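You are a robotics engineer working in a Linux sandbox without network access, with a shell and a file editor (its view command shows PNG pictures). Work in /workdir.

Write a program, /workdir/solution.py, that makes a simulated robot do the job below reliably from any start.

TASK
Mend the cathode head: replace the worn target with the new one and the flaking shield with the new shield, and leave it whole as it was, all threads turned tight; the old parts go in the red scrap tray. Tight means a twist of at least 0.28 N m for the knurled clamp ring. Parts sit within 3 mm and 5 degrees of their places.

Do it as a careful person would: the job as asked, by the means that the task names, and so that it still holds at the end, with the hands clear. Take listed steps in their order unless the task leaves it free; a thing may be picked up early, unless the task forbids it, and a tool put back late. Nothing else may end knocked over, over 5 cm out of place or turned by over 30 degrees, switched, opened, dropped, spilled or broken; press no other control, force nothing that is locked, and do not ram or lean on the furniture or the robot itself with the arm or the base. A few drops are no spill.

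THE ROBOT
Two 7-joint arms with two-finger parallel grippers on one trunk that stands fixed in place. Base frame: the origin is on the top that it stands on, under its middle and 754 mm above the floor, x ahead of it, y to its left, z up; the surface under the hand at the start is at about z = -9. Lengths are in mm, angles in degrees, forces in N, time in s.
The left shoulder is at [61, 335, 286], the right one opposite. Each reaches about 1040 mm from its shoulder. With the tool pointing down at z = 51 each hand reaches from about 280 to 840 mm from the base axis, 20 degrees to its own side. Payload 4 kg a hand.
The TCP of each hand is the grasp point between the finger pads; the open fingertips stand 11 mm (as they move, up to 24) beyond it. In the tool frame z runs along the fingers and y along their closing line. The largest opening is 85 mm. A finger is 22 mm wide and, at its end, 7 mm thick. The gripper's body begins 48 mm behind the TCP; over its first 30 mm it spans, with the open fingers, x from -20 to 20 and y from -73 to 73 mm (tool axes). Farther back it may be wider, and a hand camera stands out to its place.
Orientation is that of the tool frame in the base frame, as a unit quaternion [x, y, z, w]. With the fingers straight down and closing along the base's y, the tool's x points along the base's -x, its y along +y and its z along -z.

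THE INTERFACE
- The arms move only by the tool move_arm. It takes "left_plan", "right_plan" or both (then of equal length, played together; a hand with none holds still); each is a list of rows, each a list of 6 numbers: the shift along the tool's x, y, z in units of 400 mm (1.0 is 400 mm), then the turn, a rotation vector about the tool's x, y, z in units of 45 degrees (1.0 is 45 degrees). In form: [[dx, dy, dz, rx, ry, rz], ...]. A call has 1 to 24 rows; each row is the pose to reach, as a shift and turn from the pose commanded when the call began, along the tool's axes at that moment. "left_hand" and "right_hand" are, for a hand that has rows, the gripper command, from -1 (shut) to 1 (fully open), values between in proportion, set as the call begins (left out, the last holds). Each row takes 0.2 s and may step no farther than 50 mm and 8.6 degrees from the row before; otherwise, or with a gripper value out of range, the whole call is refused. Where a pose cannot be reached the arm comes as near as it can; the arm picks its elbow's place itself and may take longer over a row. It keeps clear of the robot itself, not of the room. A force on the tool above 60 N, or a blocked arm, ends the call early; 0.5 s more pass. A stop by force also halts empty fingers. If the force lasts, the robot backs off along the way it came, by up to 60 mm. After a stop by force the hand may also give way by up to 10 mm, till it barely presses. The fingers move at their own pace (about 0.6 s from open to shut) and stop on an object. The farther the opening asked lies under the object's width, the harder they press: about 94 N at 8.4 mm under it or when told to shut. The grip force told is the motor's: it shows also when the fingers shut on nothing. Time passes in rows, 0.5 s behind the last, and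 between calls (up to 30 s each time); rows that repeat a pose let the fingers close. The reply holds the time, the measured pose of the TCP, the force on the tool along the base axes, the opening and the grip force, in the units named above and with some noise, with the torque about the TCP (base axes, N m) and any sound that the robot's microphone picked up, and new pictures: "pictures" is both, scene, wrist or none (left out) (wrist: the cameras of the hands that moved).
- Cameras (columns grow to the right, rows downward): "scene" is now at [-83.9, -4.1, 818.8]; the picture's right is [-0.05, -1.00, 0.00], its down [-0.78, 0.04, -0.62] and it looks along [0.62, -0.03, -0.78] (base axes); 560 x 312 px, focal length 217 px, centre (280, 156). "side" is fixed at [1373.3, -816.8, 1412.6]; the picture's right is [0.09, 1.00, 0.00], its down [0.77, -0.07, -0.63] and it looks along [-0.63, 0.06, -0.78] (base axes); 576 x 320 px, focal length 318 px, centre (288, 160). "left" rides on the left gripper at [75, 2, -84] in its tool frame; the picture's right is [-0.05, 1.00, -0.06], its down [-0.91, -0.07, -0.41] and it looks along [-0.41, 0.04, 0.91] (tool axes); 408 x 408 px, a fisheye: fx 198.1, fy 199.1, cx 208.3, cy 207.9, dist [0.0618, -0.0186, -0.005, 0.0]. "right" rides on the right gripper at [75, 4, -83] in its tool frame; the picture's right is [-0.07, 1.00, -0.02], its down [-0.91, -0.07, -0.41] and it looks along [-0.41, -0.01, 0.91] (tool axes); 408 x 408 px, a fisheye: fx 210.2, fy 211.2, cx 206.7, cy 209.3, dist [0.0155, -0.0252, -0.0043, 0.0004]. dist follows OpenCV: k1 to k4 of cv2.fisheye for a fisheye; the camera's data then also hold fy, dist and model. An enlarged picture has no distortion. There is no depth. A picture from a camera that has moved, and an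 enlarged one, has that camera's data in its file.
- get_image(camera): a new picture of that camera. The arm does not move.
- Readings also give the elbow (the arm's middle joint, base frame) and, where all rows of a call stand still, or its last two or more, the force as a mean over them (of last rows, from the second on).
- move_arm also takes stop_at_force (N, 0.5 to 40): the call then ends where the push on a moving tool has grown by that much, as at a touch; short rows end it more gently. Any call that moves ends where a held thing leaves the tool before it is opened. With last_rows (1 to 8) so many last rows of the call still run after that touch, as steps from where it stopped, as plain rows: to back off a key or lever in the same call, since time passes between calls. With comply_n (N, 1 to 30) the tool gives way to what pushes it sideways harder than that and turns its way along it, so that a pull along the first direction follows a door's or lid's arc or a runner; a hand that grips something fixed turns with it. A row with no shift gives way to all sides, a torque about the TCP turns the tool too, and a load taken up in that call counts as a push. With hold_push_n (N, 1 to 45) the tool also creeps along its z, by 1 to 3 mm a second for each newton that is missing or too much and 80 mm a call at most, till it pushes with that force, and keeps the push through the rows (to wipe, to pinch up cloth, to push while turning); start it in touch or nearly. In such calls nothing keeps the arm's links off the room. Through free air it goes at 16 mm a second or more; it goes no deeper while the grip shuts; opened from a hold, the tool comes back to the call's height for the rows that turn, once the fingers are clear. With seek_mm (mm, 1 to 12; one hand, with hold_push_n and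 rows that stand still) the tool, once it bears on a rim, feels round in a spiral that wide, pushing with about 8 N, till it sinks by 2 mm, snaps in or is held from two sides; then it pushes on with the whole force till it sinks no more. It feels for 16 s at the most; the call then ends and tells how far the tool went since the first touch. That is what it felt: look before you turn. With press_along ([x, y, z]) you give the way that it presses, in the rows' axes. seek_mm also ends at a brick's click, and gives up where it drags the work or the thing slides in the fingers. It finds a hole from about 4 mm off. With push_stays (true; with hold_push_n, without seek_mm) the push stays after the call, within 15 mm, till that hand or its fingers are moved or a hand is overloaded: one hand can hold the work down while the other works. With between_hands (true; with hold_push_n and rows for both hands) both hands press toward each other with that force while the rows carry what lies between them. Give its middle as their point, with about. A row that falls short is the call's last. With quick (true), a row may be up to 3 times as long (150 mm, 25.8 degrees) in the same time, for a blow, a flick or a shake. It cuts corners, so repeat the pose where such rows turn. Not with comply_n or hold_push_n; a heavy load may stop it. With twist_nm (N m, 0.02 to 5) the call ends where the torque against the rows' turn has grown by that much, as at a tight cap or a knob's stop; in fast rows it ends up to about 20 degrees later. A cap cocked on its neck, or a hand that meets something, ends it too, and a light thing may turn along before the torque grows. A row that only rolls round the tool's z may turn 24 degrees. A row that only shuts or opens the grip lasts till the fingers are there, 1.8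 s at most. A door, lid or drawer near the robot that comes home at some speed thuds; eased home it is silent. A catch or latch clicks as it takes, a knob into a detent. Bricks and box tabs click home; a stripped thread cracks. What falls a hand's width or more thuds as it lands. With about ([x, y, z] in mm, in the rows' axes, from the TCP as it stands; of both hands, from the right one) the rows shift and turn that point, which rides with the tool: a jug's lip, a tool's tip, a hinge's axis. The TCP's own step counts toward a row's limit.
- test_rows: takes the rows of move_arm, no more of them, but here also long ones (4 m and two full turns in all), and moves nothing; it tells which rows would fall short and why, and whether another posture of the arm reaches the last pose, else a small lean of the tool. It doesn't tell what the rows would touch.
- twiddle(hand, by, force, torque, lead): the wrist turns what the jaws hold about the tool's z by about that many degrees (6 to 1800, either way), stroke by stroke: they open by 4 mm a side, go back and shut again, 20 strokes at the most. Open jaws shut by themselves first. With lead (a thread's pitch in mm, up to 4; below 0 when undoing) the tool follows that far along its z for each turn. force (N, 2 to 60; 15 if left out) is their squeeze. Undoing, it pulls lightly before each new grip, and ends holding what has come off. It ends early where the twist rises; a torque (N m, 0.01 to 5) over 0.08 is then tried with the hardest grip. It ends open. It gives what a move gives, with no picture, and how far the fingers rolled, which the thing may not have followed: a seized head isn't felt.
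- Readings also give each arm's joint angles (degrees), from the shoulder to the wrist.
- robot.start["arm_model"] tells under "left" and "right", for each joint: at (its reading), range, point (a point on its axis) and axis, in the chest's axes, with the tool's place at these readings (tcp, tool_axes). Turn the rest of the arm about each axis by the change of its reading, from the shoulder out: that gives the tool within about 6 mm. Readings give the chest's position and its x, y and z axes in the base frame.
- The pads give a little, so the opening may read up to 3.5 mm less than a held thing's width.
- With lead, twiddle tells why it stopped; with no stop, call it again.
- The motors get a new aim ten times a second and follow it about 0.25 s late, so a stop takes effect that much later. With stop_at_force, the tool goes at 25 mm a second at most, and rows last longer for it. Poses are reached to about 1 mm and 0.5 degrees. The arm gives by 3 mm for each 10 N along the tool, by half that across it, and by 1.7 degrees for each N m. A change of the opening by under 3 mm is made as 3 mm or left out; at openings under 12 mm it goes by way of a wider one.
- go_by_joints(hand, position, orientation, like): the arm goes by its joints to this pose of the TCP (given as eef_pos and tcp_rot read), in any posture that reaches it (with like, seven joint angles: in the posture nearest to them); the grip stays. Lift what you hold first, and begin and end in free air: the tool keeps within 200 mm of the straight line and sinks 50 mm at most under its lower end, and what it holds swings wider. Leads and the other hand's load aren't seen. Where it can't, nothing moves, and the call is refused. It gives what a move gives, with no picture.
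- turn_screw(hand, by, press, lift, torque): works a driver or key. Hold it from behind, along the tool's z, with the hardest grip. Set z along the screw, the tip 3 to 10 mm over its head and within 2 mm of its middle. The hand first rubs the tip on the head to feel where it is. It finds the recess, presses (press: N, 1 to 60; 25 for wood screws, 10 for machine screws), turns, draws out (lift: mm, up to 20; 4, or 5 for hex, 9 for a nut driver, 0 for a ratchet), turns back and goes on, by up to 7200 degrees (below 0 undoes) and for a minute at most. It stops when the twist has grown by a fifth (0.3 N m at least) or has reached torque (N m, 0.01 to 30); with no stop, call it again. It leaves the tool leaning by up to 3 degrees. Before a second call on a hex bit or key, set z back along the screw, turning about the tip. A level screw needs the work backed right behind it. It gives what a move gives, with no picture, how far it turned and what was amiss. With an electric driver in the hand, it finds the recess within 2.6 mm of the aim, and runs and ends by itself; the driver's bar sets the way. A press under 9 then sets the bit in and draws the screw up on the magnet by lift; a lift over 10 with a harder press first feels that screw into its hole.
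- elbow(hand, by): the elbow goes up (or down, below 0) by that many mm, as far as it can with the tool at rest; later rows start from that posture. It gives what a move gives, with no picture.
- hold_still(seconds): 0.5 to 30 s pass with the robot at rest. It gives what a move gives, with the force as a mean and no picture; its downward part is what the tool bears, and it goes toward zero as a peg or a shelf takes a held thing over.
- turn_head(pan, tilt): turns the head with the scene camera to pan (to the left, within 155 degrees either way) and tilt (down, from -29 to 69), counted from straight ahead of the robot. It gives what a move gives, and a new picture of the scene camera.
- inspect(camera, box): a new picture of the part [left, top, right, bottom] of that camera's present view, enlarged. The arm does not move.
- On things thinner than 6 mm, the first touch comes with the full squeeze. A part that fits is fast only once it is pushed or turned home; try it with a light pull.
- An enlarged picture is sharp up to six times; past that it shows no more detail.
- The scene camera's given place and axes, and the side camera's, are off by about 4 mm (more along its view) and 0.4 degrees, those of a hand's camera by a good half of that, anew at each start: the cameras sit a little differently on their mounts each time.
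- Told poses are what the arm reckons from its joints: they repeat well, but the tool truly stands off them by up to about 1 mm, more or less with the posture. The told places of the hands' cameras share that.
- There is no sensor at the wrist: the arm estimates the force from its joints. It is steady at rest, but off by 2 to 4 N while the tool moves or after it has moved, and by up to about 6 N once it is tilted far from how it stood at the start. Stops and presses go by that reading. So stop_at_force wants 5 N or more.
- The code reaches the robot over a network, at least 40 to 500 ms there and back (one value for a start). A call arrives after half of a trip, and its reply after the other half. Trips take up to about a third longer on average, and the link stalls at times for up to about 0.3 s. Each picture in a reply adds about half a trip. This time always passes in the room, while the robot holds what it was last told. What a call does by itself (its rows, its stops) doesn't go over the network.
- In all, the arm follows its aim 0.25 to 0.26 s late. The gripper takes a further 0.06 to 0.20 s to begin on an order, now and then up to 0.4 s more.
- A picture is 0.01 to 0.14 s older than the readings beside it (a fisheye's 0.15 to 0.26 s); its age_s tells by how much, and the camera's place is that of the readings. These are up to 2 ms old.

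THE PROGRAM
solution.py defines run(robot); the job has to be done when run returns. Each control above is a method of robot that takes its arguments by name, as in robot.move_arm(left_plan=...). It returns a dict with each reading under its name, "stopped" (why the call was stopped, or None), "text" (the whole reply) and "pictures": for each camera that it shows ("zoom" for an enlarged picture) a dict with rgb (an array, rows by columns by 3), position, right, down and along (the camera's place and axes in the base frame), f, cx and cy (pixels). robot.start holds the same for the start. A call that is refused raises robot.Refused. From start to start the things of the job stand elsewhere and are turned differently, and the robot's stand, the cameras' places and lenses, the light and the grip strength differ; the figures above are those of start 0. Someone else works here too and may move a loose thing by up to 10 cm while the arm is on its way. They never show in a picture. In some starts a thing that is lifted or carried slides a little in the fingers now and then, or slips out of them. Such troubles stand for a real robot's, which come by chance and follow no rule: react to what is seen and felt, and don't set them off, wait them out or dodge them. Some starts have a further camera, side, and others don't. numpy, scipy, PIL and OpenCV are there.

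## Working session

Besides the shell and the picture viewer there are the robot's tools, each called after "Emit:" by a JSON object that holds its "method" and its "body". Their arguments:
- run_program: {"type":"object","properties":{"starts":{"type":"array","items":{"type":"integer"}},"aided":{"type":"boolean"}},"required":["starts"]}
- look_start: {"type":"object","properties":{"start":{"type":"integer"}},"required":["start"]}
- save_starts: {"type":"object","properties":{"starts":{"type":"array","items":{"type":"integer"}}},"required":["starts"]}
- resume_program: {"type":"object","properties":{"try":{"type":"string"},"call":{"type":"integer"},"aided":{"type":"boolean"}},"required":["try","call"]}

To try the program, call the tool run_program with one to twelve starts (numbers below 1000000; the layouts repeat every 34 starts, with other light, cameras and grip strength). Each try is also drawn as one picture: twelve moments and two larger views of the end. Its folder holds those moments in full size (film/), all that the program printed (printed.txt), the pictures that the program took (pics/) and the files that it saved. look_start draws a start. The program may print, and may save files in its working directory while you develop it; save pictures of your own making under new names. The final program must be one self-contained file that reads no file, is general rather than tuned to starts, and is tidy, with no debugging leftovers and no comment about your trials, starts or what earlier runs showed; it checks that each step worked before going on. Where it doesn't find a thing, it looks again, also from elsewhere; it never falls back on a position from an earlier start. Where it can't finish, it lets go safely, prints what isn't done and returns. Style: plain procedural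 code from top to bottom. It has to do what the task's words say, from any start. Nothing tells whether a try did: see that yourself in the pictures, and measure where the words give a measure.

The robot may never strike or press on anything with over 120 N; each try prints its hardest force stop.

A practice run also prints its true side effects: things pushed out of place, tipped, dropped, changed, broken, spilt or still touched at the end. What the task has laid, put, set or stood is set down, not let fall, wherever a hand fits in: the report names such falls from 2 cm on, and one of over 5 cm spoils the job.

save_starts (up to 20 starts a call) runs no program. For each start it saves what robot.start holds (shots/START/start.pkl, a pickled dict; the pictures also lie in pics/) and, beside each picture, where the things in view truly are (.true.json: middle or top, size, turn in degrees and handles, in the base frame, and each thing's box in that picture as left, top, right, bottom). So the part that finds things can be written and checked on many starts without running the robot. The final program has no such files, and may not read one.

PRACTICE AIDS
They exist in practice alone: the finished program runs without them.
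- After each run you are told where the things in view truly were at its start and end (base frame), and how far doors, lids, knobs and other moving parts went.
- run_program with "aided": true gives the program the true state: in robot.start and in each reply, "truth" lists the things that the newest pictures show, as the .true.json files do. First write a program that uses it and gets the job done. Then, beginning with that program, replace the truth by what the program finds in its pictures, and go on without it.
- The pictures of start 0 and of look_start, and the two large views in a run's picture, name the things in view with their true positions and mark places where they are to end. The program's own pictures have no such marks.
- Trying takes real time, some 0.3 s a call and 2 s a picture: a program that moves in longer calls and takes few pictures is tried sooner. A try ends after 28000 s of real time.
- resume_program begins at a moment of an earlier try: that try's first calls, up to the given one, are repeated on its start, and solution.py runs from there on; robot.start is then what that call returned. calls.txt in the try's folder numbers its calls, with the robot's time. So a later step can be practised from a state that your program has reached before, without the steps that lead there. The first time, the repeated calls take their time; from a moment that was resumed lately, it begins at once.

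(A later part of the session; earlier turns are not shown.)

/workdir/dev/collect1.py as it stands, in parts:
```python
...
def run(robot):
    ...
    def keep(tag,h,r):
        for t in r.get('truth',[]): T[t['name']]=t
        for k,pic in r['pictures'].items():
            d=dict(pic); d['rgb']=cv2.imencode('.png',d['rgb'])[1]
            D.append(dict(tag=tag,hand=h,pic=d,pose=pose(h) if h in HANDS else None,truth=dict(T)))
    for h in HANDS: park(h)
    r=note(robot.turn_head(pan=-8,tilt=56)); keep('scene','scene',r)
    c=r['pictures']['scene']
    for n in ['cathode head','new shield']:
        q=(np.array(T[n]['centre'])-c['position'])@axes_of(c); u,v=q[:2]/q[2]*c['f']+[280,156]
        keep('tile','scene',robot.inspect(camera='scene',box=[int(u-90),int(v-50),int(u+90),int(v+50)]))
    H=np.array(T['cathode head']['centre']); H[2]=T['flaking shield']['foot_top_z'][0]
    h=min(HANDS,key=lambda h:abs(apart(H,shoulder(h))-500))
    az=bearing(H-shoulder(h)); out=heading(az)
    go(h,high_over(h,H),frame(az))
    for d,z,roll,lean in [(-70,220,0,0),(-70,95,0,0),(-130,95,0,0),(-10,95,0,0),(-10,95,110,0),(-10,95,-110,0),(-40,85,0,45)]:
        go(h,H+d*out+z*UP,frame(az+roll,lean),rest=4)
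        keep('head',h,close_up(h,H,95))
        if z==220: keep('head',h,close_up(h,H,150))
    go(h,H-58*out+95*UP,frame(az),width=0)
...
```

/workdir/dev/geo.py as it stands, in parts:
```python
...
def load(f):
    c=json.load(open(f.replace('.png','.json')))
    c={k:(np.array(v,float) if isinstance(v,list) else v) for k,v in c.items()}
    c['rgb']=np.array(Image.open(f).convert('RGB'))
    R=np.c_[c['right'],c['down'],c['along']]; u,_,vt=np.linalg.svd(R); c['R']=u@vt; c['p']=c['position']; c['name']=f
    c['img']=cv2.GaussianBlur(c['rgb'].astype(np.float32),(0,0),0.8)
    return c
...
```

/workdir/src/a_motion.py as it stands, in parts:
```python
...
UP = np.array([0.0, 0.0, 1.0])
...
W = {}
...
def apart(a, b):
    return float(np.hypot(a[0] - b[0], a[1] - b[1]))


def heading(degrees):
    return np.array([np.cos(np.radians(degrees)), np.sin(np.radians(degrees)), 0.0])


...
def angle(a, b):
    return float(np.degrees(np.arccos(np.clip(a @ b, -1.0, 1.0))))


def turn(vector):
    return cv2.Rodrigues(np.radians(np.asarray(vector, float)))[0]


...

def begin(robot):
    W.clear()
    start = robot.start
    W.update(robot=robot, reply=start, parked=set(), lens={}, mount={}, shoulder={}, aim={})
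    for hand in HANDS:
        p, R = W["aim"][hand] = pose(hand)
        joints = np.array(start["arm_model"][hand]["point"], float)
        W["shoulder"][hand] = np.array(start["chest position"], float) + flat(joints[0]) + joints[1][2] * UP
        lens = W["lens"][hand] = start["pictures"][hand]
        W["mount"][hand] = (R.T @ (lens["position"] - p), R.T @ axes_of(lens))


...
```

```bash
cd /workdir; python3 - <<'E'
s=open('src/a_motion.py').read()
i=s.index('def begin(robot):')
open('src/a_motion_v0.py','w').write(s)
open('src/a_motion.py','w').write(s[:i])
E
cat > src/b_vision.py <<'E'
# Shapes at scale 1. A part's pose is the middle of its top face and its axis (the head's: the flange's top).
# circles: (radius, sign of the brightness step outward, weight); face: radii at which the top's colour is read.
SHAPES = {
    "head": dict(radius=72.0, height=14.0, circles=[(63.0, 1, 1), (59.6, -1, 1)], face=[56, 67]),
    "flaking shield": dict(radius=29.5, height=45.0, circles=[(20.3, 0, 1), (29.2, 0, 0.3)], face=[22, 27.5]),
    "new shield": dict(radius=29.5, height=45.0, circles=[(20.3, 0, 1), (29.2, 0, 0.3)], face=[22.5, 26.5]),
    "clamp ring": dict(radius=25.0, height=22.0, circles=[(16.4, 0, 1), (24.7, 0, 0.3)], face=[18.5, 22.5]),
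    "worn target": dict(radius=19.0, height=11.0, circles=[(14.4, 1, 1), (6.0, -1, 1), (19.0, 0, 0.3)], face=[3, 16.7]),
    "new target": dict(radius=19.0, height=11.0, circles=[(19.0, 0, 1)], face=[4, 10, 15]),
}


def shape(name, key):
    return SHAPES[name][key] * W["scale"]


def axes_of(picture):
    u, _, v = np.linalg.svd(np.column_stack([picture["right"], picture["down"], picture["along"]]))
    return u @ v


def trimmed(view, trim):
    return dict(view, p=view["p"] + view["R"] @ trim[:3], R=view["R"] @ turn(trim[3:6]))


def view_of(picture, camera):
    """A pinhole picture, evened in colour and brightness, with the camera's corrected place."""
    rgb = cv2.GaussianBlur(picture["rgb"].astype(np.float32), (0, 0), 0.8) * W["balance"].astype(np.float32)
    view = dict(rgb=rgb * (100 / max(float(rgb.mean()), 1.0)), p=np.array(picture["position"], float),
                R=axes_of(picture), f=picture["f"], centre=np.array([picture["cx"], picture["cy"]]) - 0.5)
    return trimmed(view, W["trim"].get(camera, np.zeros(6)))


def project(view, points):
    q = (points - view["p"]) @ view["R"]
    return q[..., :2] / np.maximum(q[..., 2:], 1.0) * view["f"] + view["centre"]


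def sample(image, pixels, outside=np.nan):
    return cv2.remap(image, pixels.astype(np.float32), None, cv2.INTER_LINEAR, borderValue=(outside,) * 4)


def pixel_size(view, point):
    return max((point - view["p"]) @ view["R"][:, 2], 30.0) / view["f"]


def spokes(axis, count):
    """Unit vectors all round the axis (or round each of several)."""
    a = np.cross(axis, [0.8, 0.31, -0.51])
    a /= np.linalg.norm(a, axis=-1, keepdims=True)
    t = np.arange(count)[:, None] * 2 * np.pi / count
    return np.cos(t) * a[..., None, :] + np.sin(t) * np.cross(axis, a)[..., None, :]


def trace(view, circles, top, axis, width):
    """Edge points near the expected circles: rays in the camera's axes, nominal radii and weights."""
    rays, radii, weights = [], [], []
    pixel = pixel_size(view, top)
    count = int(width / pixel * 4) + 3
    across = np.arange(-count, count + 1) * pixel / 4
    for radius, sign, weight in circles:
        pixels = project(view, top + spokes(axis, 120)[:, None] * (radius * W["scale"] + across)[:, None])
        colours = sample(view["rgb"], pixels)
        step = colours[:, 4:] - colours[:, :-4]
        strength = np.nan_to_num(sign * step.sum(2) / 1.7 if sign else np.linalg.norm(step, axis=2))
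        strength = cv2.GaussianBlur(strength, (7, 1), 0)
        peak = (strength[:, 1:-1] > strength[:, :-2]) & (strength[:, 1:-1] >= strength[:, 2:])
        merit = peak * np.sqrt(np.maximum(strength[:, 1:-1], 0)) * (1 - 0.5 * (across[3:-3] / width) ** 2)
        rows, best = np.arange(120), merit.argmax(1)
        clear = peak[rows, best] & (strength[rows, best + 1] > 2.5)
        found = (pixels[rows, best + 3][clear] - view["centre"]) / view["f"]
        rays.append(np.column_stack([found, np.ones(len(found))]))
        radii += [radius] * len(found)
        weights += [weight] * len(found)
    return np.vstack(rays), np.array(radii), np.array(weights)


def misfit(view, edges, top, axis, scale):
    rays = edges[0] @ view["R"].T
    hits = view["p"] + rays * ((top - view["p"]) @ axis / np.minimum(rays @ axis, -0.02))[:, None]
    return np.linalg.norm(hits - top, axis=1) - edges[1] * scale


def solve(residuals, x, spread, tolerance, rounds=6):
    """Robust least squares. residuals(x) gives errors and weights; spread is how far each unknown may be from 0."""
    for _ in range(rounds):
        errors, weights = residuals(x)
        slope = np.column_stack([(residuals(x + 0.01 * e)[0] - errors) / 0.01 for e in np.eye(len(x))])
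        weighted = slope.T * (weights / (tolerance ** 2 + errors ** 2) ** 2 * tolerance ** 2)
        x = x - np.linalg.solve(weighted @ slope + np.diag(spread ** -2.0), weighted @ errors + x * spread ** -2.0)
    return x


def fit(view, circles, top, axis, width=3.0, tilt_spread=10.0):
    """The pose that lays the circles on the picture's edges, and the share of them that is confirmed."""
    pixel = pixel_size(view, top)
    fine = max(0.7, 1.6 * pixel)
    for band in np.geomspace(max(width, fine), fine, 4):
        edges, sides = trace(view, circles, top, axis, band), spokes(axis, 4)[:2]
        if len(edges[1]) < 20:
            return top, axis, 0.0

        def residuals(x):
            return misfit(view, edges, top + x[:3], turn(x[3:] @ sides) @ axis, W["scale"]), edges[2]

        x = solve(residuals, np.zeros(5), np.array([4, 4, 4, tilt_spread, tilt_spread], float), band / 2.2)
        top, axis = top + x[:3], turn(x[3:] @ sides) @ axis
    errors = misfit(view, trace(view, circles, top, axis, 2 * fine), top, axis, W["scale"])
    return top, axis, float(np.sum(np.abs(errors) < 0.45 * fine)) / (120 * len(circles))


def likeliest(view, circles, tops, axes, step, count):
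    """Of many supposed poses, the few distinct ones whose circles run best along the picture's edges."""
    blur = max(0.45 * step / pixel_size(view, tops.mean(0)), 0.5)
    smooth = cv2.GaussianBlur(view["rgb"], (0, 0), 0.5 * blur)
    gx, gy = (cv2.Sobel(smooth, cv2.CV_32F, *order, scale=0.125 * max(blur, 1)) for order in ((1, 0), (0, 1)))
    grain = cv2.GaussianBlur(np.dstack([(gx * gx - gy * gy).sum(2), (2 * gx * gy).sum(2), (gx * gx + gy * gy).sum(2)]),
                             (0, 0), blur)
    grain = np.ascontiguousarray(grain[..., :2] / (grain[..., 2:] + 40))
    scores = np.zeros(len(tops))
    for first in range(0, len(tops), 8000):
        some = slice(first, first + 8000)
        outward = spokes(axes[some], 24)
        for radius, _, _ in circles:
            pixels = project(view, tops[some, None] + outward * radius * W["scale"])
            along = np.roll(pixels, 1, 1) - np.roll(pixels, -1, 1)
            u, v, seen = along[..., 0], along[..., 1], sample(grain, pixels, 0)
            scores[some] += (((v * v - u * u) * seen[..., 0] - 2 * u * v * seen[..., 1]) / (u * u + v * v + 1e-9)).mean(1)
    chosen = []
    while len(chosen) < count and scores.max() > 0.08 * len(circles):
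        k = scores.argmax()
        chosen.append((tops[k], axes[k]))
        scores[(np.linalg.norm(tops - tops[k], axis=1) < 5 * step) & (axes @ axes[k] > 0.96)] = -1
    return chosen


def hue(colours):
    """Green and blue as shares of red."""
    return colours[..., 1] / (colours[..., 0] + 1), colours[..., 2] / (colours[..., 0] + 1)


def has_colour(name, colours):
    green, blue = hue(colours)
    if name == "tray":
        return (green < 0.5) & (blue < 0.55) & (blue > 0.6 * green) & (colours[..., 0] > 25)
    if name in ("head", "new shield"):
        return (abs(green - 1.03) < 0.17) & (abs(blue - 1.05) < 0.25) & (colours[..., 0] > 40)
    return (green > 0.6) & (green < 1.0) & (blue < 0.62 * green) & (colours[..., 0] > 35)


def face_colours(view, name, tops, axes, count):
    rings = [tops[:, None] + spokes(axes, count) * radius * W["scale"] for radius in SHAPES[name]["face"]]
    pixels = project(view, np.concatenate(rings, 1))
    return np.concatenate([sample(view["rgb"], pixels[k:k + 30000], 0) for k in range(0, len(pixels), 30000)])


def recognise(view, name, tops, axes, step, plausible, least=0.55):
    """The poses of this part, the best first, that the picture confirms near any of the supposed ones."""
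    circles, share = SHAPES[name]["circles"], 0.3 if name == "head" else 0.75
    keep = has_colour(name, face_colours(view, name, tops, axes, 5)).mean(1) > 0.6 * share
    keep &= np.sum((view["p"] - tops) * axes, 1) > 0.2 * np.linalg.norm(view["p"] - tops, axis=1)
    found = []
    for top, axis in likeliest(view, circles, tops[keep], axes[keep], step, 8) if keep.any() else []:
        top, axis, quality = fit(view, circles, top, axis, 1.3 * step, 0.02 if name == "head" else 10.0)
        coloured = has_colour(name, face_colours(view, name, top[None], axis[None], 24)).mean() > share
        if quality > least and coloured and plausible(top, axis):
            found.append((top, axis, quality))
    return sorted(found, key=lambda f: angle(f[1], UP) / 400 - f[2])


def grid(reach, step):
    ticks = np.arange(-int(reach / step), int(reach / step) + 1) * step
    points = np.stack(np.meshgrid(ticks, ticks, [0.0]), -1).reshape(-1, 3)
    return points[np.linalg.norm(points, axis=1) <= reach]


def tilted_axes(tilts):
    return np.array([turn(heading(a) * tilt) @ UP for tilt in tilts
                     for a in np.linspace(0, 360, int(1 + 30 * np.sin(np.radians(tilt))), endpoint=False)])


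def find_standing(view, name, near, reach, tilts=(0, 11, 21), slack=13.0, least=0.55):
    """Looks for a part that stands top up, at about the height of near and within reach of it."""
    step = 3.0 if name == "head" else 2.5
    places, axes = near + grid(reach, step), tilted_axes(tilts)

    def plausible(top, axis):
        return abs(top[2] - near[2]) < slack and angle(axis, UP) < max(tilts) + 9 and apart(top, near) < reach + 8

    return recognise(view, name, np.repeat(places, len(axes), 0), np.tile(axes, (len(places), 1)), step, plausible, least)


E
cat > dev/ld.py <<'E'
import pickle,glob,time,sys
sys.path.insert(0,'/workdir/dev')
for f in sorted(glob.glob('/workdir/src/[a-z]_*.py')):
    if 'v0' not in f: exec(compile(open(f).read(),f,'exec'))
np.set_printoptions(suppress=True,linewidth=200,precision=2)
def P(d):
    c=dict(d['pic']); c['rgb']=cv2.imdecode(c['rgb'],1); return c
def ttop(T,n):
    t=T[n]; return np.array([t['centre'][0],t['centre'][1],t['centre'][2]+t['size'][2]/2])
E
cat > dev/t1.py <<'E'
exec(open('dev/ld.py').read())
for f in sorted(glob.glob('runs/01[123]_*/data.pkl')):
    D=pickle.load(open(f,'rb')); T=D[-1]['truth']
    W.update(scale=T['cathode head']['size'][0]/144,trim={},balance=np.ones(3))
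    H=np.array(T['cathode head']['centre']); H[2]=T['flaking shield']['foot_top_z'][0]
    d=[d for d in D if d['tag']=='head'][0]
    c=np.median(face_colours(view_of(P(d),'x'),'head',H[None],UP[None],24)[0],0); W['balance']=c.mean()/c
    print(f,W['balance'])
    for d in D:
        if d['tag'].startswith('new'):
            n=d['tag'].replace(' near',''); v=view_of(P(d),'x'); t0=time.time()
            near='near' in d['tag']
            r=find_standing(v,n,ttop(T,n)+([6,5,4] if near else [50,40,4]),15 if near else 110)
            if r:
                top,ax,q=r[0]; col=np.median(face_colours(v,n,top[None],ax[None],24)[0],0)
                print('   ',d['tag'],top-ax*shape(n,'height')/2-T[n]['centre'],'tilt %.1f'%angle(ax,UP),T[n]['tilt'],'q %.2f'%q,np.array(hue(col)),'%.1fs'%(time.time()-t0),len(r))
            else: print('   ',d['tag'],'NONE')
E
python3 dev/t1.py
```

```text
runs/011_start1/data.pkl [0.86 1.   1.19]
    new target [0.46 1.28 2.97] tilt 1.8 0 q 1.00 [0.78 0.31] 0.3s 3
    new target near [1.13 1.15 3.48] tilt 0.2 0 q 1.00 [0.78 0.3 ] 0.1s 5
    new shield [1.22 1.62 2.9 ] tilt 0.6 0 q 0.77 [1.   1.02] 0.2s 5
    new shield near [1.35 2.06 4.41] tilt 0.3 0 q 0.86 [1.   1.01] 0.1s 3
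runs/011_start12/data.pkl [0.89 0.99 1.15]
    new target [-0.61 -0.18  1.76] tilt 12.6 13 q 0.89 [0.75 0.33] 0.2s 5
    new target near [-1.    0.23  1.51] tilt 12.5 13 q 0.98 [0.75 0.33] 0.1s 5
    new shield [0.54 1.   3.57] tilt 10.3 10 q 0.78 [1.02 1.05] 0.3s 4
    new shield near [-0.24  1.21  2.96] tilt 10.3 10 q 0.79 [1.02 1.04] 0.1s 3
runs/011_start4/data.pkl [0.93 0.96 1.14]
    new target [-4.29 -2.14 -2.29] tilt 0.9 0 q 1.00 [0.76 0.14] 0.2s 3
    new target near [-3.03 -1.84 -2.8 ] tilt 0.2 0 q 1.00 [0.76 0.13] 0.1s 5
    new shield [-4.32 -2.48 -1.64] tilt 12.5 13 q 0.79 [0.98 0.99] 0.3s 4
    new shield near [-3.21 -1.88 -1.23] tilt 12.9 13 q 0.64 [0.98 0.98] 0.1s 4
runs/011_start5/data.pkl [0.89 1.01 1.14]
    new target [-0.57  0.49 -2.66] tilt 19.4 19 q 0.99 [0.76 0.33] 0.2s 5
    new target near [ 0.37  1.76 -2.54] tilt 19.7 19 q 1.00 [0.76 0.34] 0.1s 4
    new shield [-0.27  2.03 -1.86] tilt 0.7 0 q 0.94 [1.   1.04] 0.3s 4
    new shield near [ 0.03  2.05 -1.34] tilt 0.5 0 q 0.82 [1.   1.04] 0.1s 3
runs/012_start1/data.pkl [0.86 1.   1.2 ]
    new target [1.26 1.2  3.72] tilt 0.8 0 q 1.00 [0.78 0.31] 0.2s 3
    new target near [0.55 2.46 2.81] tilt 0.3 0 q 1.00 [0.78 0.31] 0.1s 5
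    new shield [0.79 1.89 2.68] tilt 0.6 0 q 0.77 [1.01 1.03] 0.2s 4
    new shield near [1.36 2.1  4.59] tilt 0.5 0 q 0.84 [1.01 1.02] 0.1s 4
runs/012_start13/data.pkl [0.93 0.96 1.14]
    new target [ 2.21 -1.12  0.94] tilt 21.1 0 q 0.93 [0.78 0.31] 0.2s 6
    new target near [ 1.24 -0.22 -1.86] tilt 0.5 0 q 0.96 [0.77 0.29] 0.1s 6
    new shield [-0.08 -0.97  0.19] tilt 10.5 10 q 0.76 [1.   1.03] 0.3s 4
    new shield near [ 0.04 -1.93  0.38] tilt 9.9 10 q 0.86 [1.   1.03] 0.1s 3
runs/012_start18/data.pkl [0.94 0.96 1.12]
    new target [-1.99  1.61 -2.79] tilt 0.2 0 q 1.00 [0.76 0.24] 0.2s 4
    new target near [-2.02  1.52 -3.35] tilt 0.2 0 q 1.00 [0.76 0.24] 0.1s 5
    new shield [-2.91  1.28 -3.98] tilt 9.8 10 q 0.82 [0.99 1.02] 0.3s 4
    new shield near [-1.55  2.63 -2.78] tilt 10.3 10 q 0.87 [0.99 1.02] 0.1s 4
runs/012_start24/data.pkl [0.95 0.98 1.08]
    new target [ 2.96 -0.53  4.09] tilt 0.2 0 q 1.00 [0.74 0.23] 0.3s 4
    new target near [ 2.99 -0.77  3.48] tilt 0.3 0 q 1.00 [0.74 0.23] 0.1s 5
    new shield [ 2.48 -1.11  2.37] tilt 11.5 11 q 0.78 [0.99 1.  ] 0.3s 5
    new shield near [ 3.12 -0.88  2.95] tilt 11.1 11 q 0.72 [0.99 0.99] 0.1s 4
runs/012_start33/data.pkl [0.92 0.96 1.14]
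    new target [ 0.68 -2.25  5.03] tilt 0.6 0 q 1.00 [0.72 0.17] 0.2s 5
    new target near [ 0.69 -2.08  4.99] tilt 0.1 0 q 1.00 [0.72 0.16] 0.1s 5
    new shield [-0.64 -1.79  5.73] tilt 10.7 11 q 0.75 [0.99 1.01] 0.3s 4
    new shield near [-0.16 -2.13  6.73] tilt 11.0 11 q 0.78 [0.99 1.  ] 0.1s 5
runs/012_start9/data.pkl [0.91 0.97 1.14]
    new target [ 0.85  1.61 -1.6 ] tilt 0.7 0 q 1.00 [0.77 0.28] 0.2s 5
    new target near [ 0.98  0.75 -1.76] tilt 0.4 0 q 1.00 [0.77 0.28] 0.1s 5
    new shield [ 1.61  1.3  -1.8 ] tilt 0.8 0 q 0.88 [1.   1.06] 0.2s 5
    new shield near [ 1.72  0.75 -0.09] tilt 0.5 0 q 0.76 [1.   1.05] 0.1s 6
runs/013_start1/data.pkl [0.86 1.   1.2 ]
    new target [0.47 1.84 2.88] tilt 1.5 0 q 1.00 [0.78 0.31] 0.2s 5
    new target near [0.61 1.78 3.08] tilt 0.3 0 q 1.00 [0.78 0.3 ] 0.1s 5
    new shield [1.17 1.67 2.76] tilt 1.0 0 q 0.77 [1.01 1.03] 0.3s 4
    new shield near [1.56 2.16 4.46] tilt 0.5 0 q 0.80 [1.01 1.02] 0.1s 3
runs/013_start13/data.pkl [0.92 0.96 1.14]
    new target [-1.05 -0.23 -3.  ] tilt 1.6 0 q 0.88 [0.77 0.3 ] 0.2s 5
    new target near [ 2.85 -0.06 -2.03] tilt 0.3 0 q 0.95 [0.77 0.3 ] 0.1s 4
    new shield [ 0.01 -1.74 -0.03] tilt 10.4 10 q 0.74 [1.   1.03] 0.3s 4
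    new shield near [ 0.   -1.91  0.56] tilt 9.9 10 q 0.80 [1.   1.03] 0.1s 4
runs/013_start18/data.pkl [0.94 0.96 1.11]
    new target [-1.77  1.65 -2.77] tilt 0.3 0 q 1.00 [0.76 0.23] 0.2s 4
    new target near [-1.78  1.8  -3.36] tilt 0.2 0 q 1.00 [0.76 0.23] 0.1s 4
    new shield [-2.42  2.53 -4.14] tilt 9.9 10 q 0.82 [0.99 1.01] 0.3s 4
    new shield near [-1.88  2.35 -2.83] tilt 10.2 10 q 0.85 [0.99 1.02] 0.1s 5
runs/013_start22/data.pkl [0.91 0.97 1.16]
    new target [-1.08 -3.05 -0.83] tilt 0.4 0 q 1.00 [0.72 0.27] 0.2s 3
    new target near [-0.91 -2.93 -0.79] tilt 0.3 0 q 1.00 [0.72 0.27] 0.1s 3
    new shield [-1.78 -3.22 -1.27] tilt 1.0 0 q 0.79 [1.   1.03] 0.2s 4
    new shield near [-1.27 -2.96 -0.56] tilt 0.1 0 q 0.74 [0.99 1.02] 0.1s 4
```

```bash
cd /workdir && ls -la . src dev && cat src/a_motion.py
```

```text
.:
total 44
drwxr-xr-x  8 agent agent 4096 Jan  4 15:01 .
drwxr-xr-x 22 root  root  4096 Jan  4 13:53 ..
drwxr-xr-x  2 agent agent 4096 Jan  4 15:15 dev
drwxr-xr-x  2 agent agent 4096 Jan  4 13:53 pics
drwxr-xr-x 24 agent agent 4096 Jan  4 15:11 runs
drwxr-xr-x 42 agent agent 4096 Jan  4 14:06 shots
-rw-r--r--  1 agent agent 9054 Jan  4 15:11 solution.py
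drwxr-xr-x  2 agent agent 4096 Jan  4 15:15 src
drwxr-xr-x  3 agent agent 4096 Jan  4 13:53 start0

dev:
total 3524
drwxr-xr-x 2 agent agent    4096 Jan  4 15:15 .
drwxr-xr-x 8 agent agent    4096 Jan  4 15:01 ..
-rw-r--r-- 1 agent agent     634 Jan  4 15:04 X.pkl
-rw-r--r-- 1 agent agent    1590 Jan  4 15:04 Y.pkl
-rw-r--r-- 1 agent agent    2557 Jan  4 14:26 base.py
-rw-r--r-- 1 agent agent    2275 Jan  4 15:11 collect1.py
-rw-r--r-- 1 agent agent    2439 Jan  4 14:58 geo.py
-rw-r--r-- 1 agent agent    1790 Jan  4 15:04 geo2.py
-rw-r--r-- 1 agent agent     679 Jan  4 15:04 geo3.py
-rw-r--r-- 1 agent agent    1216 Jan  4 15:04 geo4.py
-rw-r--r-- 1 agent agent    1566 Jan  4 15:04 geo5.py
-rw-r--r-- 1 agent agent    1326 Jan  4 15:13 geo6.py
-rw-r--r-- 1 agent agent     421 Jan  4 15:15 ld.py
-rw-r--r-- 1 agent agent 1338785 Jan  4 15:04 m.png
-rw-r--r-- 1 agent agent 2195426 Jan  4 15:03 m1.png
-rw-r--r-- 1 agent agent     675 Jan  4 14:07 mont.py
-rw-r--r-- 1 agent agent    1082 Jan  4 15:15 t1.py
-rw-r--r-- 1 agent agent     566 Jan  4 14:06 tab.py
-rw-r--r-- 1 agent agent     874 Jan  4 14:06 tr.py
-rw-r--r-- 1 agent agent     224 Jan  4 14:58 x7.npy

src:
total 36
drwxr-xr-x 2 agent agent 4096 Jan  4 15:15 .
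drwxr-xr-x 8 agent agent 4096 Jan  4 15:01 ..
-rw-r--r-- 1 agent agent 5244 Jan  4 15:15 a_motion.py
-rw-r--r-- 1 agent agent 6779 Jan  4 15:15 a_motion_v0.py
-rw-r--r-- 1 agent agent 9796 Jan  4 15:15 b_vision.py
import cv2
import numpy as np
from scipy.optimize import least_squares
from scipy.spatial.transform import Rotation

UP = np.array([0.0, 0.0, 1.0])
HANDS = ("left", "right")
WRIST = 309.5
REACH = (246.0, 731.0)
PARK_Z, HIGH_Z = 480.0, 380.0

W = {}


class Stuck(Exception):
    pass


def unit(v):
    return v / np.linalg.norm(v)


def flat(v):
    return np.array([v[0], v[1], 0.0])


def apart(a, b):
    return float(np.hypot(a[0] - b[0], a[1] - b[1]))


def heading(degrees):
    return np.array([np.cos(np.radians(degrees)), np.sin(np.radians(degrees)), 0.0])


def bearing(v):
    return float(np.degrees(np.arctan2(v[1], v[0])))


def wrap(degrees):
    return (degrees + 180.0) % 360.0 - 180.0


def angle(a, b):
    return float(np.degrees(np.arccos(np.clip(a @ b, -1.0, 1.0))))


def turn(vector):
    return cv2.Rodrigues(np.radians(np.asarray(vector, float)))[0]


def turn_of(matrix):
    return Rotation.from_matrix(matrix).as_rotvec(degrees=True)


def swing(a, b):
    """The shortest turn, as a rotation vector, that takes direction a to direction b."""
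    axis = np.cross(a, b)
    size = np.linalg.norm(axis)
    return (axis / size if size > 1e-9 else heading(0)) * angle(a, b)


def frame(azimuth, lean=0.0):
    """Tool axes: fingers down, camera toward azimuth, fingers leaning toward the camera's side."""
    x = heading(azimuth)
    return np.column_stack([x, np.cross(-UP, x), -UP]) @ turn([0, lean, 0])


def lean_and_azimuth(R):
    lean = swing(-UP, R[:, 2])
    return lean, bearing(turn(-lean) @ R[:, 0])


def pose(hand):
    reply = W["reply"]
    return np.array(reply[hand + "_eef_pos"], float), Rotation.from_quat(reply[hand + "_tcp_rot"]).as_matrix()


def opening(hand):
    return float(W["reply"][hand + "_gripper_width"])


def tip(width):
    """How far the fingertips stand beyond the TCP at this opening."""
    return float(np.interp(width, [0, 20, 37, 50, 60, 72, 85], [24, 24, 22.8, 20.8, 18.9, 15.6, 10.8]))


def shoulder(hand):
    return W["shoulder"][hand]


def to_wrist(hand, p, R):
    return p - WRIST * R[:, 2] - shoulder(hand)


def roll_of(hand, p, R):
    return wrap(lean_and_azimuth(R)[1] - bearing(to_wrist(hand, p, R)))


def within_reach(hand, p, R):
    """R, leaned as little as is needed for the arm to reach p."""
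    for _ in range(120):
        arm = to_wrist(hand, p, R)
        length = np.linalg.norm(arm)
        if REACH[0] <= length <= REACH[1]:
            break
        R = turn(np.cross(unit(flat(arm)), UP) * (0.5 if length > REACH[1] else -0.5)) @ R
    return R


def note(reply):
    W["reply"] = reply
    return reply


def play(hand, poses, width=None, **options):
    """Runs the poses as rows, and keeps track of the commanded pose. Tells why it stopped, or None."""
    for first in range(0, len(poses), 24):
        part = poses[first:first + 24]
        p0, R0 = W["aim"][hand]
        order = {hand + "_plan": [np.r_[R0.T @ (p - p0) / 400, turn_of(R0.T @ R) / 45].tolist() for p, R in part]}
        if width is not None and first == 0:
            order[hand + "_hand"] = float(np.clip(width / 42.5 - 1, -1, 1))
        reply = note(W["robot"].move_arm(**order, **options))
        (p, R), (p1, R1) = pose(hand), part[-1]
        arrived = np.linalg.norm(p - p1) < 3 and np.linalg.norm(turn_of(R.T @ R1)) < 2
        W["aim"][hand] = (p1, R1) if arrived and not reply["stopped"] else (p, R)
        if reply["stopped"]:
            return reply["stopped"]
    return None


def line(hand, p1, R1, step, start=None):
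    """Poses along a straight line, rolling the way that keeps the wrist off its stops."""
    p0, R0 = start or W["aim"][hand]
    (lean0, azimuth0), (lean1, azimuth1) = lean_and_azimuth(R0), lean_and_azimuth(R1)
    sweep = wrap(bearing(to_wrist(hand, p1, R1)) - bearing(to_wrist(hand, p0, R0)))
    spin = sweep + roll_of(hand, p1, R1) - roll_of(hand, p0, R0)
    count = int(max(np.linalg.norm(p1 - p0) / step, np.hypot(spin, np.linalg.norm(lean1 - lean0)) / 6.5)) + 1
    poses = []
    for t in np.arange(1, count + 1) / count:
        p = p0 + t * (p1 - p0)
        poses.append((p, within_reach(hand, p, turn(lean0 + t * (lean1 - lean0)) @ frame(azimuth0 + t * spin))))
    return poses


def go(hand, p, R=None, step=35.0, width=None, rest=0, **options):
    poses = line(hand, np.asarray(p, float), W["aim"][hand][1] if R is None else R, step)
    return play(hand, poses + poses[-1:] * rest, width, **options)


def high_over(hand, p):
    out = flat(p - shoulder(hand))
    return flat(shoulder(hand)) + unit(out) * np.clip(np.linalg.norm(out), 280, 590) + HIGH_Z * UP


def park(hand):
    if hand in W["parked"]:
        return
    go(hand, high_over(hand, pose(hand)[0]))
    outward = 35.0 if hand == "left" else -35.0
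    p, R = flat(shoulder(hand)) + 330 * heading(outward) + PARK_Z * UP, frame(outward)
    try:
        note(W["robot"].go_by_joints(hand=hand, position=p.tolist(), like=[-35, 4, 0, 70, 0, 106, 0],
                                     orientation=Rotation.from_matrix(R).as_quat().tolist()))
        W["aim"][hand] = (p, R) if np.linalg.norm(pose(hand)[0] - p) < 3 else pose(hand)
    except W["robot"].Refused as e:
        print('refused',e)
        go(hand, p, R)
    W["parked"].add(hand)
```

```bash
cd /workdir && cat src/b_vision.py && cat dev/ld.py dev/t1.py
```

```text
# Shapes at scale 1. A part's pose is the middle of its top face and its axis (the head's: the flange's top).
# circles: (radius, sign of the brightness step outward, weight); face: radii at which the top's colour is read.
SHAPES = {
    "head": dict(radius=72.0, height=14.0, circles=[(63.0, 1, 1), (59.6, -1, 1)], face=[56, 67]),
    "flaking shield": dict(radius=29.5, height=45.0, circles=[(20.3, 0, 1), (29.2, 0, 0.3)], face=[22, 27.5]),
    "new shield": dict(radius=29.5, height=45.0, circles=[(20.3, 0, 1), (29.2, 0, 0.3)], face=[22.5, 26.5]),
    "clamp ring": dict(radius=25.0, height=22.0, circles=[(16.4, 0, 1), (24.7, 0, 0.3)], face=[18.5, 22.5]),
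    "worn target": dict(radius=19.0, height=11.0, circles=[(14.4, 1, 1), (6.0, -1, 1), (19.0, 0, 0.3)], face=[3, 16.7]),
    "new target": dict(radius=19.0, height=11.0, circles=[(19.0, 0, 1)], face=[4, 10, 15]),
}


def shape(name, key):
    return SHAPES[name][key] * W["scale"]


def axes_of(picture):
    u, _, v = np.linalg.svd(np.column_stack([picture["right"], picture["down"], picture["along"]]))
    return u @ v


def trimmed(view, trim):
    return dict(view, p=view["p"] + view["R"] @ trim[:3], R=view["R"] @ turn(trim[3:6]))


def view_of(picture, camera):
    """A pinhole picture, evened in colour and brightness, with the camera's corrected place."""
    rgb = cv2.GaussianBlur(picture["rgb"].astype(np.float32), (0, 0), 0.8) * W["balance"].astype(np.float32)
    view = dict(rgb=rgb * (100 / max(float(rgb.mean()), 1.0)), p=np.array(picture["position"], float),
                R=axes_of(picture), f=picture["f"], centre=np.array([picture["cx"], picture["cy"]]) - 0.5)
    return trimmed(view, W["trim"].get(camera, np.zeros(6)))


def project(view, points):
    q = (points - view["p"]) @ view["R"]
    return q[..., :2] / np.maximum(q[..., 2:], 1.0) * view["f"] + view["centre"]


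def sample(image, pixels, outside=np.nan):
    return cv2.remap(image, pixels.astype(np.float32), None, cv2.INTER_LINEAR, borderValue=(outside,) * 4)


def pixel_size(view, point):
    return max((point - view["p"]) @ view["R"][:, 2], 30.0) / view["f"]


def spokes(axis, count):
    """Unit vectors all round the axis (or round each of several)."""
    a = np.cross(axis, [0.8, 0.31, -0.51])
    a /= np.linalg.norm(a, axis=-1, keepdims=True)
    t = np.arange(count)[:, None] * 2 * np.pi / count
    return np.cos(t) * a[..., None, :] + np.sin(t) * np.cross(axis, a)[..., None, :]


def trace(view, circles, top, axis, width):
    """Edge points near the expected circles: rays in the camera's axes, nominal radii and weights."""
    rays, radii, weights = [], [], []
    pixel = pixel_size(view, top)
    count = int(width / pixel * 4) + 3
    across = np.arange(-count, count + 1) * pixel / 4
    for radius, sign, weight in circles:
        pixels = project(view, top + spokes(axis, 120)[:, None] * (radius * W["scale"] + across)[:, None])
        colours = sample(view["rgb"], pixels)
        step = colours[:, 4:] - colours[:, :-4]
        strength = np.nan_to_num(sign * step.sum(2) / 1.7 if sign else np.linalg.norm(step, axis=2))
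        strength = cv2.GaussianBlur(strength, (7, 1), 0)
        peak = (strength[:, 1:-1] > strength[:, :-2]) & (strength[:, 1:-1] >= strength[:, 2:])
        merit = peak * np.sqrt(np.maximum(strength[:, 1:-1], 0)) * (1 - 0.5 * (across[3:-3] / width) ** 2)
        rows, best = np.arange(120), merit.argmax(1)
        clear = peak[rows, best] & (strength[rows, best + 1] > 2.5)
        found = (pixels[rows, best + 3][clear] - view["centre"]) / view["f"]
        rays.append(np.column_stack([found, np.ones(len(found))]))
        radii += [radius] * len(found)
        weights += [weight] * len(found)
    return np.vstack(rays), np.array(radii), np.array(weights)


def misfit(view, edges, top, axis, scale):
    rays = edges[0] @ view["R"].T
    hits = view["p"] + rays * ((top - view["p"]) @ axis / np.minimum(rays @ axis, -0.02))[:, None]
    return np.linalg.norm(hits - top, axis=1) - edges[1] * scale


def solve(residuals, x, spread, tolerance, rounds=6):
    """Robust least squares. residuals(x) gives errors and weights; spread is how far each unknown may be from 0."""
    for _ in range(rounds):
        errors, weights = residuals(x)
        slope = np.column_stack([(residuals(x + 0.01 * e)[0] - errors) / 0.01 for e in np.eye(len(x))])
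        weighted = slope.T * (weights / (tolerance ** 2 + errors ** 2) ** 2 * tolerance ** 2)
        x = x - np.linalg.solve(weighted @ slope + np.diag(spread ** -2.0), weighted @ errors + x * spread ** -2.0)
    return x


def fit(view, circles, top, axis, width=3.0, tilt_spread=10.0):
    """The pose that lays the circles on the picture's edges, and the share of them that is confirmed."""
    pixel = pixel_size(view, top)
    fine = max(0.7, 1.6 * pixel)
    for band in np.geomspace(max(width, fine), fine, 4):
        edges, sides = trace(view, circles, top, axis, band), spokes(axis, 4)[:2]
        if len(edges[1]) < 20:
            return top, axis, 0.0

        def residuals(x):
            return misfit(view, edges, top + x[:3], turn(x[3:] @ sides) @ axis, W["scale"]), edges[2]

        x = solve(residuals, np.zeros(5), np.array([4, 4, 4, tilt_spread, tilt_spread], float), band / 2.2)
        top, axis = top + x[:3], turn(x[3:] @ sides) @ axis
    errors = misfit(view, trace(view, circles, top, axis, 2 * fine), top, axis, W["scale"])
    return top, axis, float(np.sum(np.abs(errors) < 0.45 * fine)) / (120 * len(circles))


def likeliest(view, circles, tops, axes, step, count):
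    """Of many supposed poses, the few distinct ones whose circles run best along the picture's edges."""
    blur = max(0.45 * step / pixel_size(view, tops.mean(0)), 0.5)
    smooth = cv2.GaussianBlur(view["rgb"], (0, 0), 0.5 * blur)
    gx, gy = (cv2.Sobel(smooth, cv2.CV_32F, *order, scale=0.125 * max(blur, 1)) for order in ((1, 0), (0, 1)))
    grain = cv2.GaussianBlur(np.dstack([(gx * gx - gy * gy).sum(2), (2 * gx * gy).sum(2), (gx * gx + gy * gy).sum(2)]),
                             (0, 0), blur)
    grain = np.ascontiguousarray(grain[..., :2] / (grain[..., 2:] + 40))
    scores = np.zeros(len(tops))
    for first in range(0, len(tops), 8000):
        some = slice(first, first + 8000)
        outward = spokes(axes[some], 24)
        for radius, _, _ in circles:
            pixels = project(view, tops[some, None] + outward * radius * W["scale"])
            along = np.roll(pixels, 1, 1) - np.roll(pixels, -1, 1)
            u, v, seen = along[..., 0], along[..., 1], sample(grain, pixels, 0)
            scores[some] += (((v * v - u * u) * seen[..., 0] - 2 * u * v * seen[..., 1]) / (u * u + v * v + 1e-9)).mean(1)
    chosen = []
    while len(chosen) < count and scores.max() > 0.08 * len(circles):
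        k = scores.argmax()
        chosen.append((tops[k], axes[k]))
        scores[(np.linalg.norm(tops - tops[k], axis=1) < 5 * step) & (axes @ axes[k] > 0.96)] = -1
    return chosen


def hue(colours):
    """Green and blue as shares of red."""
    return colours[..., 1] / (colours[..., 0] + 1), colours[..., 2] / (colours[..., 0] + 1)


def has_colour(name, colours):
    green, blue = hue(colours)
    if name == "tray":
        return (green < 0.5) & (blue < 0.55) & (blue > 0.6 * green) & (colours[..., 0] > 25)
    if name in ("head", "new shield"):
        return (abs(green - 1.03) < 0.17) & (abs(blue - 1.05) < 0.25) & (colours[..., 0] > 40)
    return (green > 0.6) & (green < 1.0) & (blue < 0.62 * green) & (colours[..., 0] > 35)


def face_colours(view, name, tops, axes, count):
    rings = [tops[:, None] + spokes(axes, count) * radius * W["scale"] for radius in SHAPES[name]["face"]]
    pixels = project(view, np.concatenate(rings, 1))
    return np.concatenate([sample(view["rgb"], pixels[k:k + 30000], 0) for k in range(0, len(pixels), 30000)])


def recognise(view, name, tops, axes, step, plausible, least=0.55):
    """The poses of this part, the best first, that the picture confirms near any of the supposed ones."""
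    circles, share = SHAPES[name]["circles"], 0.3 if name == "head" else 0.75
    keep = has_colour(name, face_colours(view, name, tops, axes, 5)).mean(1) > 0.6 * share
    keep &= np.sum((view["p"] - tops) * axes, 1) > 0.2 * np.linalg.norm(view["p"] - tops, axis=1)
    found = []
    for top, axis in likeliest(view, circles, tops[keep], axes[keep], step, 8) if keep.any() else []:
        top, axis, quality = fit(view, circles, top, axis, 1.3 * step, 0.02 if name == "head" else 10.0)
        coloured = has_colour(name, face_colours(view, name, top[None], axis[None], 24)).mean() > share
        if quality > least and coloured and plausible(top, axis):
            found.append((top, axis, quality))
    return sorted(found, key=lambda f: angle(f[1], UP) / 400 - f[2])


def grid(reach, step):
    ticks = np.arange(-int(reach / step), int(reach / step) + 1) * step
    points = np.stack(np.meshgrid(ticks, ticks, [0.0]), -1).reshape(-1, 3)
    return points[np.linalg.norm(points, axis=1) <= reach]


def tilted_axes(tilts):
    return np.array([turn(heading(a) * tilt) @ UP for tilt in tilts
                     for a in np.linspace(0, 360, int(1 + 30 * np.sin(np.radians(tilt))), endpoint=False)])


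def find_standing(view, name, near, reach, tilts=(0, 11, 21), slack=13.0, least=0.55):
    """Looks for a part that stands top up, at about the height of near and within reach of it."""
    step = 3.0 if name == "head" else 2.5
    places, axes = near + grid(reach, step), tilted_axes(tilts)

    def plausible(top, axis):
        return abs(top[2] - near[2]) < slack and angle(axis, UP) < max(tilts) + 9 and apart(top, near) < reach + 8

    return recognise(view, name, np.repeat(places, len(axes), 0), np.tile(axes, (len(places), 1)), step, plausible, least)


import pickle,glob,time,sys
sys.path.insert(0,'/workdir/dev')
for f in sorted(glob.glob('/workdir/src/[a-z]_*.py')):
    if 'v0' not in f: exec(compile(open(f).read(),f,'exec'))
np.set_printoptions(suppress=True,linewidth=200,precision=2)
def P(d):
    c=dict(d['pic']); c['rgb']=cv2.imdecode(c['rgb'],1); return c
def ttop(T,n):
    t=T[n]; return np.array([t['centre'][0],t['centre'][1],t['centre'][2]+t['size'][2]/2])
exec(open('dev/ld.py').read())
for f in sorted(glob.glob('runs/01[123]_*/data.pkl')):
    D=pickle.load(open(f,'rb')); T=D[-1]['truth']
    W.update(scale=T['cathode head']['size'][0]/144,trim={},balance=np.ones(3))
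    H=np.array(T['cathode head']['centre']); H[2]=T['flaking shield']['foot_top_z'][0]
    d=[d for d in D if d['tag']=='head'][0]
    c=np.median(face_colours(view_of(P(d),'x'),'head',H[None],UP[None],24)[0],0); W['balance']=c.mean()/c
    print(f,W['balance'])
    for d in D:
        if d['tag'].startswith('new'):
            n=d['tag'].replace(' near',''); v=view_of(P(d),'x'); t0=time.time()
            near='near' in d['tag']
            r=find_standing(v,n,ttop(T,n)+([6,5,4] if near else [50,40,4]),15 if near else 110)
            if r:
                top,ax,q=r[0]; col=np.median(face_colours(v,n,top[None],ax[None],24)[0],0)
                print('   ',d['tag'],top-ax*shape(n,'height')/2-T[n]['centre'],'tilt %.1f'%angle(ax,UP),T[n]['tilt'],'q %.2f'%q,np.array(hue(col)),'%.1fs'%(time.time()-t0),len(r))
            else: print('   ',d['tag'],'NONE')
```

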